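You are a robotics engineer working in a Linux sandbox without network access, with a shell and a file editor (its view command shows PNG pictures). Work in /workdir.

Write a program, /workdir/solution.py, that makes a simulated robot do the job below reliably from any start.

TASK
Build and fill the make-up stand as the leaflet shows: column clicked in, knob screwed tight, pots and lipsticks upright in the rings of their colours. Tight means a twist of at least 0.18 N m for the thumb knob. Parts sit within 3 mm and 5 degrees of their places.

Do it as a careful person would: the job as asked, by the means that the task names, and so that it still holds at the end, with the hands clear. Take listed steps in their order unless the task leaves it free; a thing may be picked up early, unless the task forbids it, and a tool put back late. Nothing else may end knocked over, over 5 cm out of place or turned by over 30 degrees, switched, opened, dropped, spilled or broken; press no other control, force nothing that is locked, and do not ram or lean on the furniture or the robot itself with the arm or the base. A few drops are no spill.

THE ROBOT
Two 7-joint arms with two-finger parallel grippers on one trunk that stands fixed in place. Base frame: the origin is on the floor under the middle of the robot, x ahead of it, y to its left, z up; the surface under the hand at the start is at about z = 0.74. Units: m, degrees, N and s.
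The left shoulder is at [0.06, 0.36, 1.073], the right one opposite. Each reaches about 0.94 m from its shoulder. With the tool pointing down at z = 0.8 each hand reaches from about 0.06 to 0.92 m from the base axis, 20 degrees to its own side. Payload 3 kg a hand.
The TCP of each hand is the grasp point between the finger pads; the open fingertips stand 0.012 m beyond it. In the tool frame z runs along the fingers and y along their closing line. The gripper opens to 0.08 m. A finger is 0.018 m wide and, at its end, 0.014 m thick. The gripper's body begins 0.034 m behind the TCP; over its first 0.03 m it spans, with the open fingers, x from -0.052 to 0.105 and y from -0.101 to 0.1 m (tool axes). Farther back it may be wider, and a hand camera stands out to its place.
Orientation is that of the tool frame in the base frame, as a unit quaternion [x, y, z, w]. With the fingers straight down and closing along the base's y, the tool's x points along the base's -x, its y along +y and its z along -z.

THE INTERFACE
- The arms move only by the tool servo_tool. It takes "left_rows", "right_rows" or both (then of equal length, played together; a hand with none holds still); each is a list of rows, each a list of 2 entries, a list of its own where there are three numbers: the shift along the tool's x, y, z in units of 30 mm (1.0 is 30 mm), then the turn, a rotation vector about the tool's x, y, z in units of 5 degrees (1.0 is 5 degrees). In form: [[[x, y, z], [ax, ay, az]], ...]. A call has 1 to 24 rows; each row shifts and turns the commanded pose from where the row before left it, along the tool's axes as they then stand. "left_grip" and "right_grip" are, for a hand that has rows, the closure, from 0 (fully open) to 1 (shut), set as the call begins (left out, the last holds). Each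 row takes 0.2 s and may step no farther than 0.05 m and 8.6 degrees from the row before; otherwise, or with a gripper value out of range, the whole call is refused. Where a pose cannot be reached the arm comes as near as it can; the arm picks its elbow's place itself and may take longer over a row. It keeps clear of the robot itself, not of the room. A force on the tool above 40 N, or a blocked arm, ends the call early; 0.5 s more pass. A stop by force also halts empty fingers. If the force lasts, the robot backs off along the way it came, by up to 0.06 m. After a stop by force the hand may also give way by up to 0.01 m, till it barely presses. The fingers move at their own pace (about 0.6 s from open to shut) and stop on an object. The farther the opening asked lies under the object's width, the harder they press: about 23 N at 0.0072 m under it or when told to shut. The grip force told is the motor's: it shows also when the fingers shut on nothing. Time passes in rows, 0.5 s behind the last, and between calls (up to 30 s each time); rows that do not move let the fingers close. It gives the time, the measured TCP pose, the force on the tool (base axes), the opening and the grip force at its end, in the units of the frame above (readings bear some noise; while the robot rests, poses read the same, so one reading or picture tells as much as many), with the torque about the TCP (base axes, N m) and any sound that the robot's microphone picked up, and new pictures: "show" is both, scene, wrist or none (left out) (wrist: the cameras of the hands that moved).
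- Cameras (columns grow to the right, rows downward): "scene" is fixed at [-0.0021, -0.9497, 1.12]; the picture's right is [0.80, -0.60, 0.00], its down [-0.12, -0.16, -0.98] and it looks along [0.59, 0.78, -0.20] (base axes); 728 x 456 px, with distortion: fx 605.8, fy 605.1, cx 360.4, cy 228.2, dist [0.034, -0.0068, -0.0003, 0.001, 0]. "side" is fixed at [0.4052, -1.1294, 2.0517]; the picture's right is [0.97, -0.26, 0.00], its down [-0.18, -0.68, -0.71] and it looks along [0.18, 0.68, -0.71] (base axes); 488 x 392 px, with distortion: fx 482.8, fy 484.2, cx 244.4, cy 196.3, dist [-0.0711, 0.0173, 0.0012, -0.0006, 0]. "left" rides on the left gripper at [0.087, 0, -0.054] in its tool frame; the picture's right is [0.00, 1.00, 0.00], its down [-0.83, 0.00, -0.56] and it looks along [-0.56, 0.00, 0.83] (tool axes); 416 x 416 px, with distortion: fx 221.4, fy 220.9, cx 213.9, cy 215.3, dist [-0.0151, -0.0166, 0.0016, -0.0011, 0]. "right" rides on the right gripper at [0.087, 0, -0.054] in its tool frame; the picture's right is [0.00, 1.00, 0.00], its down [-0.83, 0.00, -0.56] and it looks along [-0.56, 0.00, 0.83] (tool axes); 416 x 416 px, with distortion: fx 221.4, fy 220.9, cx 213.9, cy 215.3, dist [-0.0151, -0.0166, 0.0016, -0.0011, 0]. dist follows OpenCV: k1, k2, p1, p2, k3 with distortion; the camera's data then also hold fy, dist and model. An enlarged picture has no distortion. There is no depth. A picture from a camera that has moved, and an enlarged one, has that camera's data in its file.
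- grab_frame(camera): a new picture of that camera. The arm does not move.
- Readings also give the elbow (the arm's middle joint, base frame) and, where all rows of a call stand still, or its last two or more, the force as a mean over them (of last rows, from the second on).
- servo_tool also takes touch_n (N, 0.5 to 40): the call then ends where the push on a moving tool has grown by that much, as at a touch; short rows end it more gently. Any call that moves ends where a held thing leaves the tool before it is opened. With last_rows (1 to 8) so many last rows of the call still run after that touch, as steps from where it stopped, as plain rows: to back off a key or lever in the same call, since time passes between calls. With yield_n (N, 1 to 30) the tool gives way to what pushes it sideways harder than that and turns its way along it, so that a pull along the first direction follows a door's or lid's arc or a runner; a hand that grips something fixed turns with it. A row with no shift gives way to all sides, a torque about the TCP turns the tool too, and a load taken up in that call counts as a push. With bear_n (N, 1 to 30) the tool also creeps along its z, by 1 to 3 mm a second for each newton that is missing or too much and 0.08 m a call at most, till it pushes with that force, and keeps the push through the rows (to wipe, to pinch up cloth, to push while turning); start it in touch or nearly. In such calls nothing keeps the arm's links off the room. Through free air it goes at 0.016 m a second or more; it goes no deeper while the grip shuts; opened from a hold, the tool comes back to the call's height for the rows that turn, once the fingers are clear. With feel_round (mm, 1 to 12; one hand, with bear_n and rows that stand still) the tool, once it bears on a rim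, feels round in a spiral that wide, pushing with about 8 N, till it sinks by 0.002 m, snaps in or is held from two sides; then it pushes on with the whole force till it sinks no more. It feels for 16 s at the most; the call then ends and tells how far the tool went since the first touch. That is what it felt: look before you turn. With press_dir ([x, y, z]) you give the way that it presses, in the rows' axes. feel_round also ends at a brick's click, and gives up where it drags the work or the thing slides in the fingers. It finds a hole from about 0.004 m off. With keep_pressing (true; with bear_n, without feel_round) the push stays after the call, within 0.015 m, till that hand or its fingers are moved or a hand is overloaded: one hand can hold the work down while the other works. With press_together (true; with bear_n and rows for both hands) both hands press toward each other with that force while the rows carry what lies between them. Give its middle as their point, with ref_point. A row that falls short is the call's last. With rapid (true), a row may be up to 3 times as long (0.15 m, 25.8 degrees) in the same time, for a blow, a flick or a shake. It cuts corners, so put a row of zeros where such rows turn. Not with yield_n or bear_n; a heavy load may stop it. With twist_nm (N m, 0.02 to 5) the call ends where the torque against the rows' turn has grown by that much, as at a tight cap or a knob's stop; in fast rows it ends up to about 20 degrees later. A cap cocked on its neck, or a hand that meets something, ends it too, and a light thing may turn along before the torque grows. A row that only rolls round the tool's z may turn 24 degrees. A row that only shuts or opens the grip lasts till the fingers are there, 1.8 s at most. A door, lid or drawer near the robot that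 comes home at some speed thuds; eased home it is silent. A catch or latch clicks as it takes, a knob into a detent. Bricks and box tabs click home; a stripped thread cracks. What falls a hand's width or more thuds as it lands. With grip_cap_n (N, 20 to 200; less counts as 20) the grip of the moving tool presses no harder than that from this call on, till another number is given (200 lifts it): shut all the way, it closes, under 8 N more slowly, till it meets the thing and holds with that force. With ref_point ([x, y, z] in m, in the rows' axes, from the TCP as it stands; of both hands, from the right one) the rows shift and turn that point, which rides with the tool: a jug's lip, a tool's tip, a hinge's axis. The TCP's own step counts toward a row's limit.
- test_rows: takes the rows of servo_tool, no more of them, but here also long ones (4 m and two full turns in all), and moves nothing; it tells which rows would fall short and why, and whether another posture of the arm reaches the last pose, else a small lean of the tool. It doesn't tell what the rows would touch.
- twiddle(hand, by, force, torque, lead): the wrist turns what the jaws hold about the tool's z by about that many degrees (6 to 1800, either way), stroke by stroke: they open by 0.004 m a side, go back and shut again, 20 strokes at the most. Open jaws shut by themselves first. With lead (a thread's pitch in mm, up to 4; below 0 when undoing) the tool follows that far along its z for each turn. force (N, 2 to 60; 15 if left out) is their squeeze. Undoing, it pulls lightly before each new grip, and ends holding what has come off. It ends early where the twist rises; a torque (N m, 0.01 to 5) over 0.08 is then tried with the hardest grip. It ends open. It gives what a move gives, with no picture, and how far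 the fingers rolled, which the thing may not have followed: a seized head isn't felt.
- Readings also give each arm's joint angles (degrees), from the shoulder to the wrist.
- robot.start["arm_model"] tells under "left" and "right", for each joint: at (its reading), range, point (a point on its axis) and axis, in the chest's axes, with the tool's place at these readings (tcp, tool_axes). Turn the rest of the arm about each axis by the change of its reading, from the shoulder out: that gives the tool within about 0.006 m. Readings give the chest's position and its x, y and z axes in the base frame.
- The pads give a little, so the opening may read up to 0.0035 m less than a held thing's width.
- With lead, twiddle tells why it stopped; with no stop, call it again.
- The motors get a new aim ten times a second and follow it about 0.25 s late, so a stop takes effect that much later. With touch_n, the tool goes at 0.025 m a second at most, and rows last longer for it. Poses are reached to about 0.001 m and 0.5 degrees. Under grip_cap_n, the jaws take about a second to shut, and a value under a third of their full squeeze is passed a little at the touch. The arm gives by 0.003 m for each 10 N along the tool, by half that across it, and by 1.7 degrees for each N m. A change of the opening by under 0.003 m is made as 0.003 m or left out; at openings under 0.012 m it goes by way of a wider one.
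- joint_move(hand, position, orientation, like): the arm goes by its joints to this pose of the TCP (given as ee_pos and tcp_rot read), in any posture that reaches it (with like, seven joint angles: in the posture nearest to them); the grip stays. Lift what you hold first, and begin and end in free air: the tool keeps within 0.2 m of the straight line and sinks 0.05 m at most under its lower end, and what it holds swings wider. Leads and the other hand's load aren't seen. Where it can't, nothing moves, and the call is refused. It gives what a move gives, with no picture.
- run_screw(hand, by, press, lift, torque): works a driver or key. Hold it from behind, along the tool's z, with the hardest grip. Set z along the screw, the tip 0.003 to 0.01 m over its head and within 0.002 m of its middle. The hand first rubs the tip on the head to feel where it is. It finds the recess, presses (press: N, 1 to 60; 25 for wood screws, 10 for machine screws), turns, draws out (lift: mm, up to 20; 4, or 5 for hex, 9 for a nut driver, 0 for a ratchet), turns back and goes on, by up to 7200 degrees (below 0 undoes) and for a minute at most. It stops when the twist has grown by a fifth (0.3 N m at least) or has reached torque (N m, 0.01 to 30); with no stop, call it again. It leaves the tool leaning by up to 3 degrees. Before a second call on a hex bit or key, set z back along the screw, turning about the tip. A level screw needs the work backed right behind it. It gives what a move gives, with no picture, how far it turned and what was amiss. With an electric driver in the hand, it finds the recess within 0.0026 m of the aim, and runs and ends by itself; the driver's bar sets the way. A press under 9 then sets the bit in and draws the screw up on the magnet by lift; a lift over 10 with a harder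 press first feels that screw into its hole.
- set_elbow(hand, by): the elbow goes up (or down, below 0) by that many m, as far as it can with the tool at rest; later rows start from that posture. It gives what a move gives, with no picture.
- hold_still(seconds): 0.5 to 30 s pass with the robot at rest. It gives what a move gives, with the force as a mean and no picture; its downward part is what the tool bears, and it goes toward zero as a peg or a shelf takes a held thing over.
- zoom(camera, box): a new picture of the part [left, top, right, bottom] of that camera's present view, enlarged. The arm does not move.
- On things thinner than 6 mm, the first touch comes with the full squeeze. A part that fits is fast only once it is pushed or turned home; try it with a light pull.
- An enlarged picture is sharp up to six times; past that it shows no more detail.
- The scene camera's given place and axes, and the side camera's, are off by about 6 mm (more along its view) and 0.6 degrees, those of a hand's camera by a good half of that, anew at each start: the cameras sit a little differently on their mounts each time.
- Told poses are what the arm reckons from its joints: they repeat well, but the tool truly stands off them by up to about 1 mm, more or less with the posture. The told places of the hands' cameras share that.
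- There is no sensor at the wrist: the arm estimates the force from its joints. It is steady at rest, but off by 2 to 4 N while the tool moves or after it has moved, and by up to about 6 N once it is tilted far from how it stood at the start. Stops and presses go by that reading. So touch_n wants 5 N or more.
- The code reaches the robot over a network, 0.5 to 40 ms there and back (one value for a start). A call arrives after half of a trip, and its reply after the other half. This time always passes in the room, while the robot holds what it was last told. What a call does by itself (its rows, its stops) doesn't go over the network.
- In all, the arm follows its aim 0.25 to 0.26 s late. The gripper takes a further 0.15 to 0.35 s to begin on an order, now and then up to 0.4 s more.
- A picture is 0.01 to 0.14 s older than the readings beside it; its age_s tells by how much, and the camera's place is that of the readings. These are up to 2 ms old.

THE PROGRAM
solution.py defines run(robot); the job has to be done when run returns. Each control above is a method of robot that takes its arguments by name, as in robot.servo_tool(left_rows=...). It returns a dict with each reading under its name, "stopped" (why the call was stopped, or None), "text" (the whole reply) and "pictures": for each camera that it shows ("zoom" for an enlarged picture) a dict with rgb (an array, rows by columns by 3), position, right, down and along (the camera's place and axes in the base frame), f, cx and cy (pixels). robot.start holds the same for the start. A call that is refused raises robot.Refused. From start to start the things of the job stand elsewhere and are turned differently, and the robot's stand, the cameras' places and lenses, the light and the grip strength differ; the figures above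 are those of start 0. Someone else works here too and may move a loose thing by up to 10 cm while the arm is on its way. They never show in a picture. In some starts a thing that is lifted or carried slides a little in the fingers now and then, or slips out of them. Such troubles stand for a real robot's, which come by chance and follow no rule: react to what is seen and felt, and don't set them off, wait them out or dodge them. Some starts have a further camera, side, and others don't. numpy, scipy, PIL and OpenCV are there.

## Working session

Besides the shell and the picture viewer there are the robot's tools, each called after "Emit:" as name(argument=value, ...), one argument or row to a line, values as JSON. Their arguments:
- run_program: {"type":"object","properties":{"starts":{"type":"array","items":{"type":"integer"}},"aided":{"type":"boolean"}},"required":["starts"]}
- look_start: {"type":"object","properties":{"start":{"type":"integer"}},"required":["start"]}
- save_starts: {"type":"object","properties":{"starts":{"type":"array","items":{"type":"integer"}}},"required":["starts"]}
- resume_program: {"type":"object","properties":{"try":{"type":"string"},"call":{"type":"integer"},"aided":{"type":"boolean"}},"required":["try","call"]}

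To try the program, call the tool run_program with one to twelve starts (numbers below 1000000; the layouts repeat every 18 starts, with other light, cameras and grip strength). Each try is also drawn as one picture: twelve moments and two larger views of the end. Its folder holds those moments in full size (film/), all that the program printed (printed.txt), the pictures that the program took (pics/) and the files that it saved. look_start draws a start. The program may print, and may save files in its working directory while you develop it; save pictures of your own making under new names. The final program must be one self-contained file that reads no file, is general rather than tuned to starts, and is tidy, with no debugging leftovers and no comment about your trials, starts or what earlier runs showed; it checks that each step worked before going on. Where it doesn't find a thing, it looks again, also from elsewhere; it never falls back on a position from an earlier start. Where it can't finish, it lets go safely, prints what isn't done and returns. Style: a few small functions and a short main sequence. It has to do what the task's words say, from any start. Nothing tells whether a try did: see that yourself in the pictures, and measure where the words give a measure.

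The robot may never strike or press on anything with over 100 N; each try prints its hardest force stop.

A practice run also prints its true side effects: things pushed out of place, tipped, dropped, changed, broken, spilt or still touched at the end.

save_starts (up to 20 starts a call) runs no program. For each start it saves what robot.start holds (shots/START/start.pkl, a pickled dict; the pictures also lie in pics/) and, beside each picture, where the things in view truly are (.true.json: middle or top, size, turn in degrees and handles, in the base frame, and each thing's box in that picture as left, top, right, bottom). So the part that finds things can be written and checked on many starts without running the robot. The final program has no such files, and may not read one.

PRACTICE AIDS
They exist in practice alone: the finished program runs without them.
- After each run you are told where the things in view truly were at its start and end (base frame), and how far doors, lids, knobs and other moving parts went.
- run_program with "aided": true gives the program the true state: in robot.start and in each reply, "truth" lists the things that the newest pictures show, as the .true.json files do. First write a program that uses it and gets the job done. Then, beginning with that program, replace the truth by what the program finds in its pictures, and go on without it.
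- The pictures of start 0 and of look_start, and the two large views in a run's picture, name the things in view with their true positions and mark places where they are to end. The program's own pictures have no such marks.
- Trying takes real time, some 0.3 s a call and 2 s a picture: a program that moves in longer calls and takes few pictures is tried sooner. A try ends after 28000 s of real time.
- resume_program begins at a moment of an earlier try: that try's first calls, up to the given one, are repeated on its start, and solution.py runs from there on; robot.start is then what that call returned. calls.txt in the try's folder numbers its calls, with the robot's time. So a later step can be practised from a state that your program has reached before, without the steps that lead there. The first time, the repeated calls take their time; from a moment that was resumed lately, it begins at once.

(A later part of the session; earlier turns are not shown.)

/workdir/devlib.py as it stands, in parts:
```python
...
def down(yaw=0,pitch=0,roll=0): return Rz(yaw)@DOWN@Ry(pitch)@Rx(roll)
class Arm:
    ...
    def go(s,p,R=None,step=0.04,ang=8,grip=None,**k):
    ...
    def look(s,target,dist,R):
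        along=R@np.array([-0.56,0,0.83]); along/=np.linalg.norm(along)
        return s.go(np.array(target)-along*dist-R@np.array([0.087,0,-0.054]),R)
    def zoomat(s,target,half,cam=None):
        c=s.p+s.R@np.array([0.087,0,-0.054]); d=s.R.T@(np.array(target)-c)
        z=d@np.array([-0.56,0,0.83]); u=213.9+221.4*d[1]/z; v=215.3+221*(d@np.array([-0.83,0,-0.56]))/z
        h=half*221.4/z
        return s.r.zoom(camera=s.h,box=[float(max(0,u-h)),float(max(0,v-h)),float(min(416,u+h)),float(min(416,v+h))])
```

View /workdir/v/a.png

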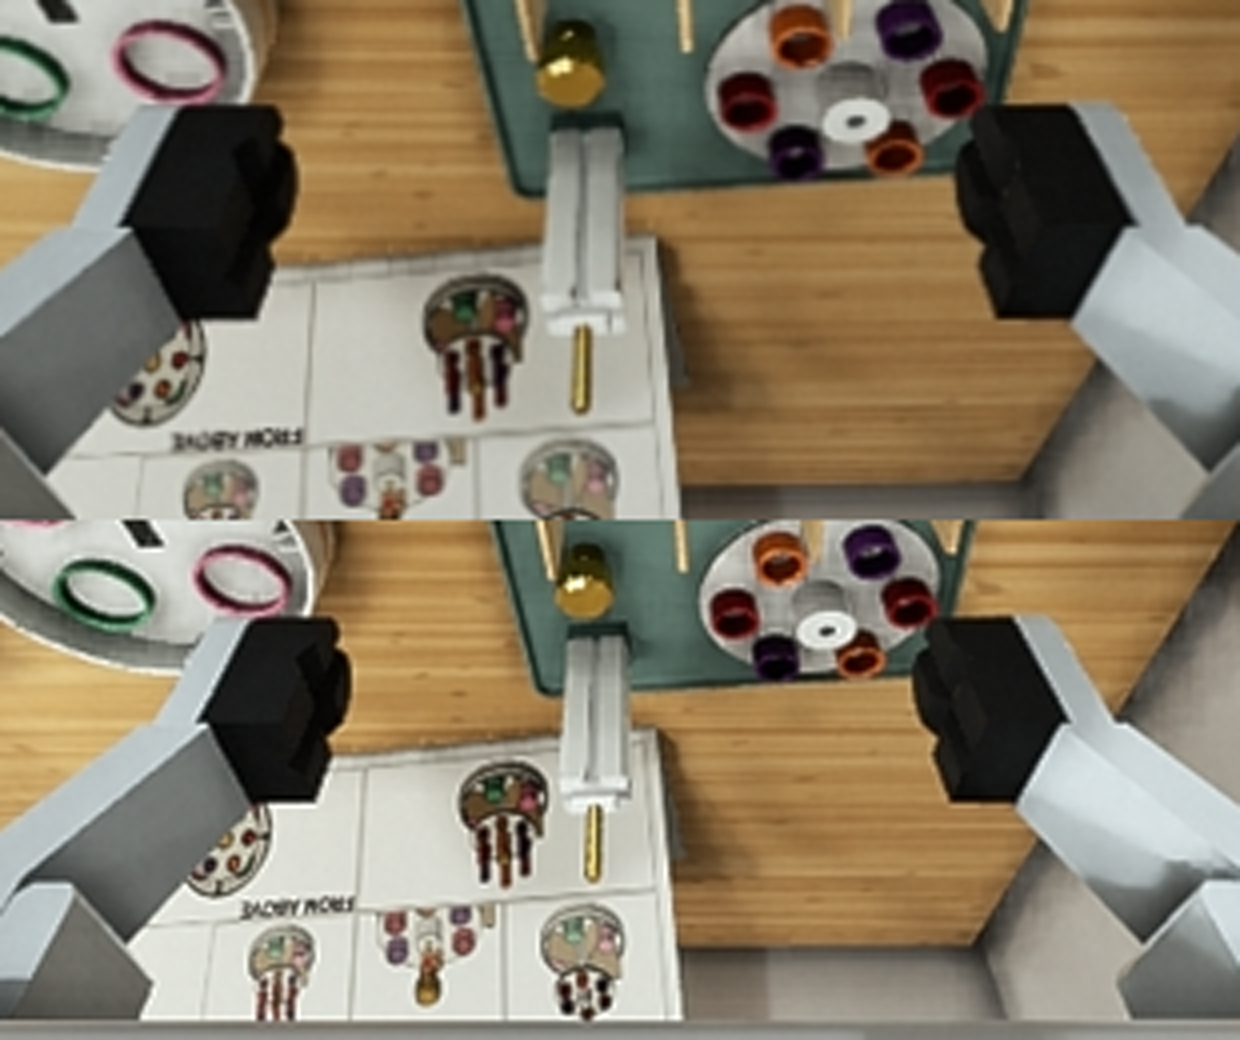

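```bash
cd /workdir; cat > solution.py <<'EOF'
import sys; sys.path.insert(0,'/workdir')
from devlib import *
def run(robot):
    L=Arm(robot,'left'); Rr=Arm(robot,'right'); log=[]
    import builtins; 
    def keep(tag,A,r):
        p=dict(r['pictures']['zoom']); p.update(tag=tag,hand=A.h,p=A.p,R=A.R,w=A.w,q=A.q); log.append(p)
    B=[t for t in robot.start['truth'] if 'base' in t['name']][0]; B=np.array(B['centre'])
    for A,s in((L,1),(Rr,-1)):
        for sgn in (-1,1): keep('finger',A,A.zoomat(A.p+A.R@np.array([0,sgn*(A.w/2+0.006),0.0]),0.02))
    Rr.go([0.5,-0.4,1.1],down(0))
    for A,s in((L,1),(Rr,-1)):
        if s<0: L.go([0.5,0.4,1.1],down(0))
        for p,R in ([([0.68,0.45,1.05],down(0)),([0.66,0.12,1.05],down(20)),([0.78,0.3,1.08],down(-170,-30))] if s>0 else [([0.66,-0.36,1.05],down(10)),([0.66,-0.05,1.05],down(-10)),([0.74,-0.2,1.08],down(170,-30))]):
            A.go(p,R); keep('survey',A,robot.zoom(camera=A.h,box=[28,0,388,360]))
        A.go([0.6,0.2*s,1.05],down(0))
        for yaw in (0,-50*s):
            A.look(B,0.3,down(yaw,-10)); keep('base',A,A.zoomat(B,0.105))
    pickle.dump(log,open('log.pkl','wb'))
EOF
```

```text
(no output)
```

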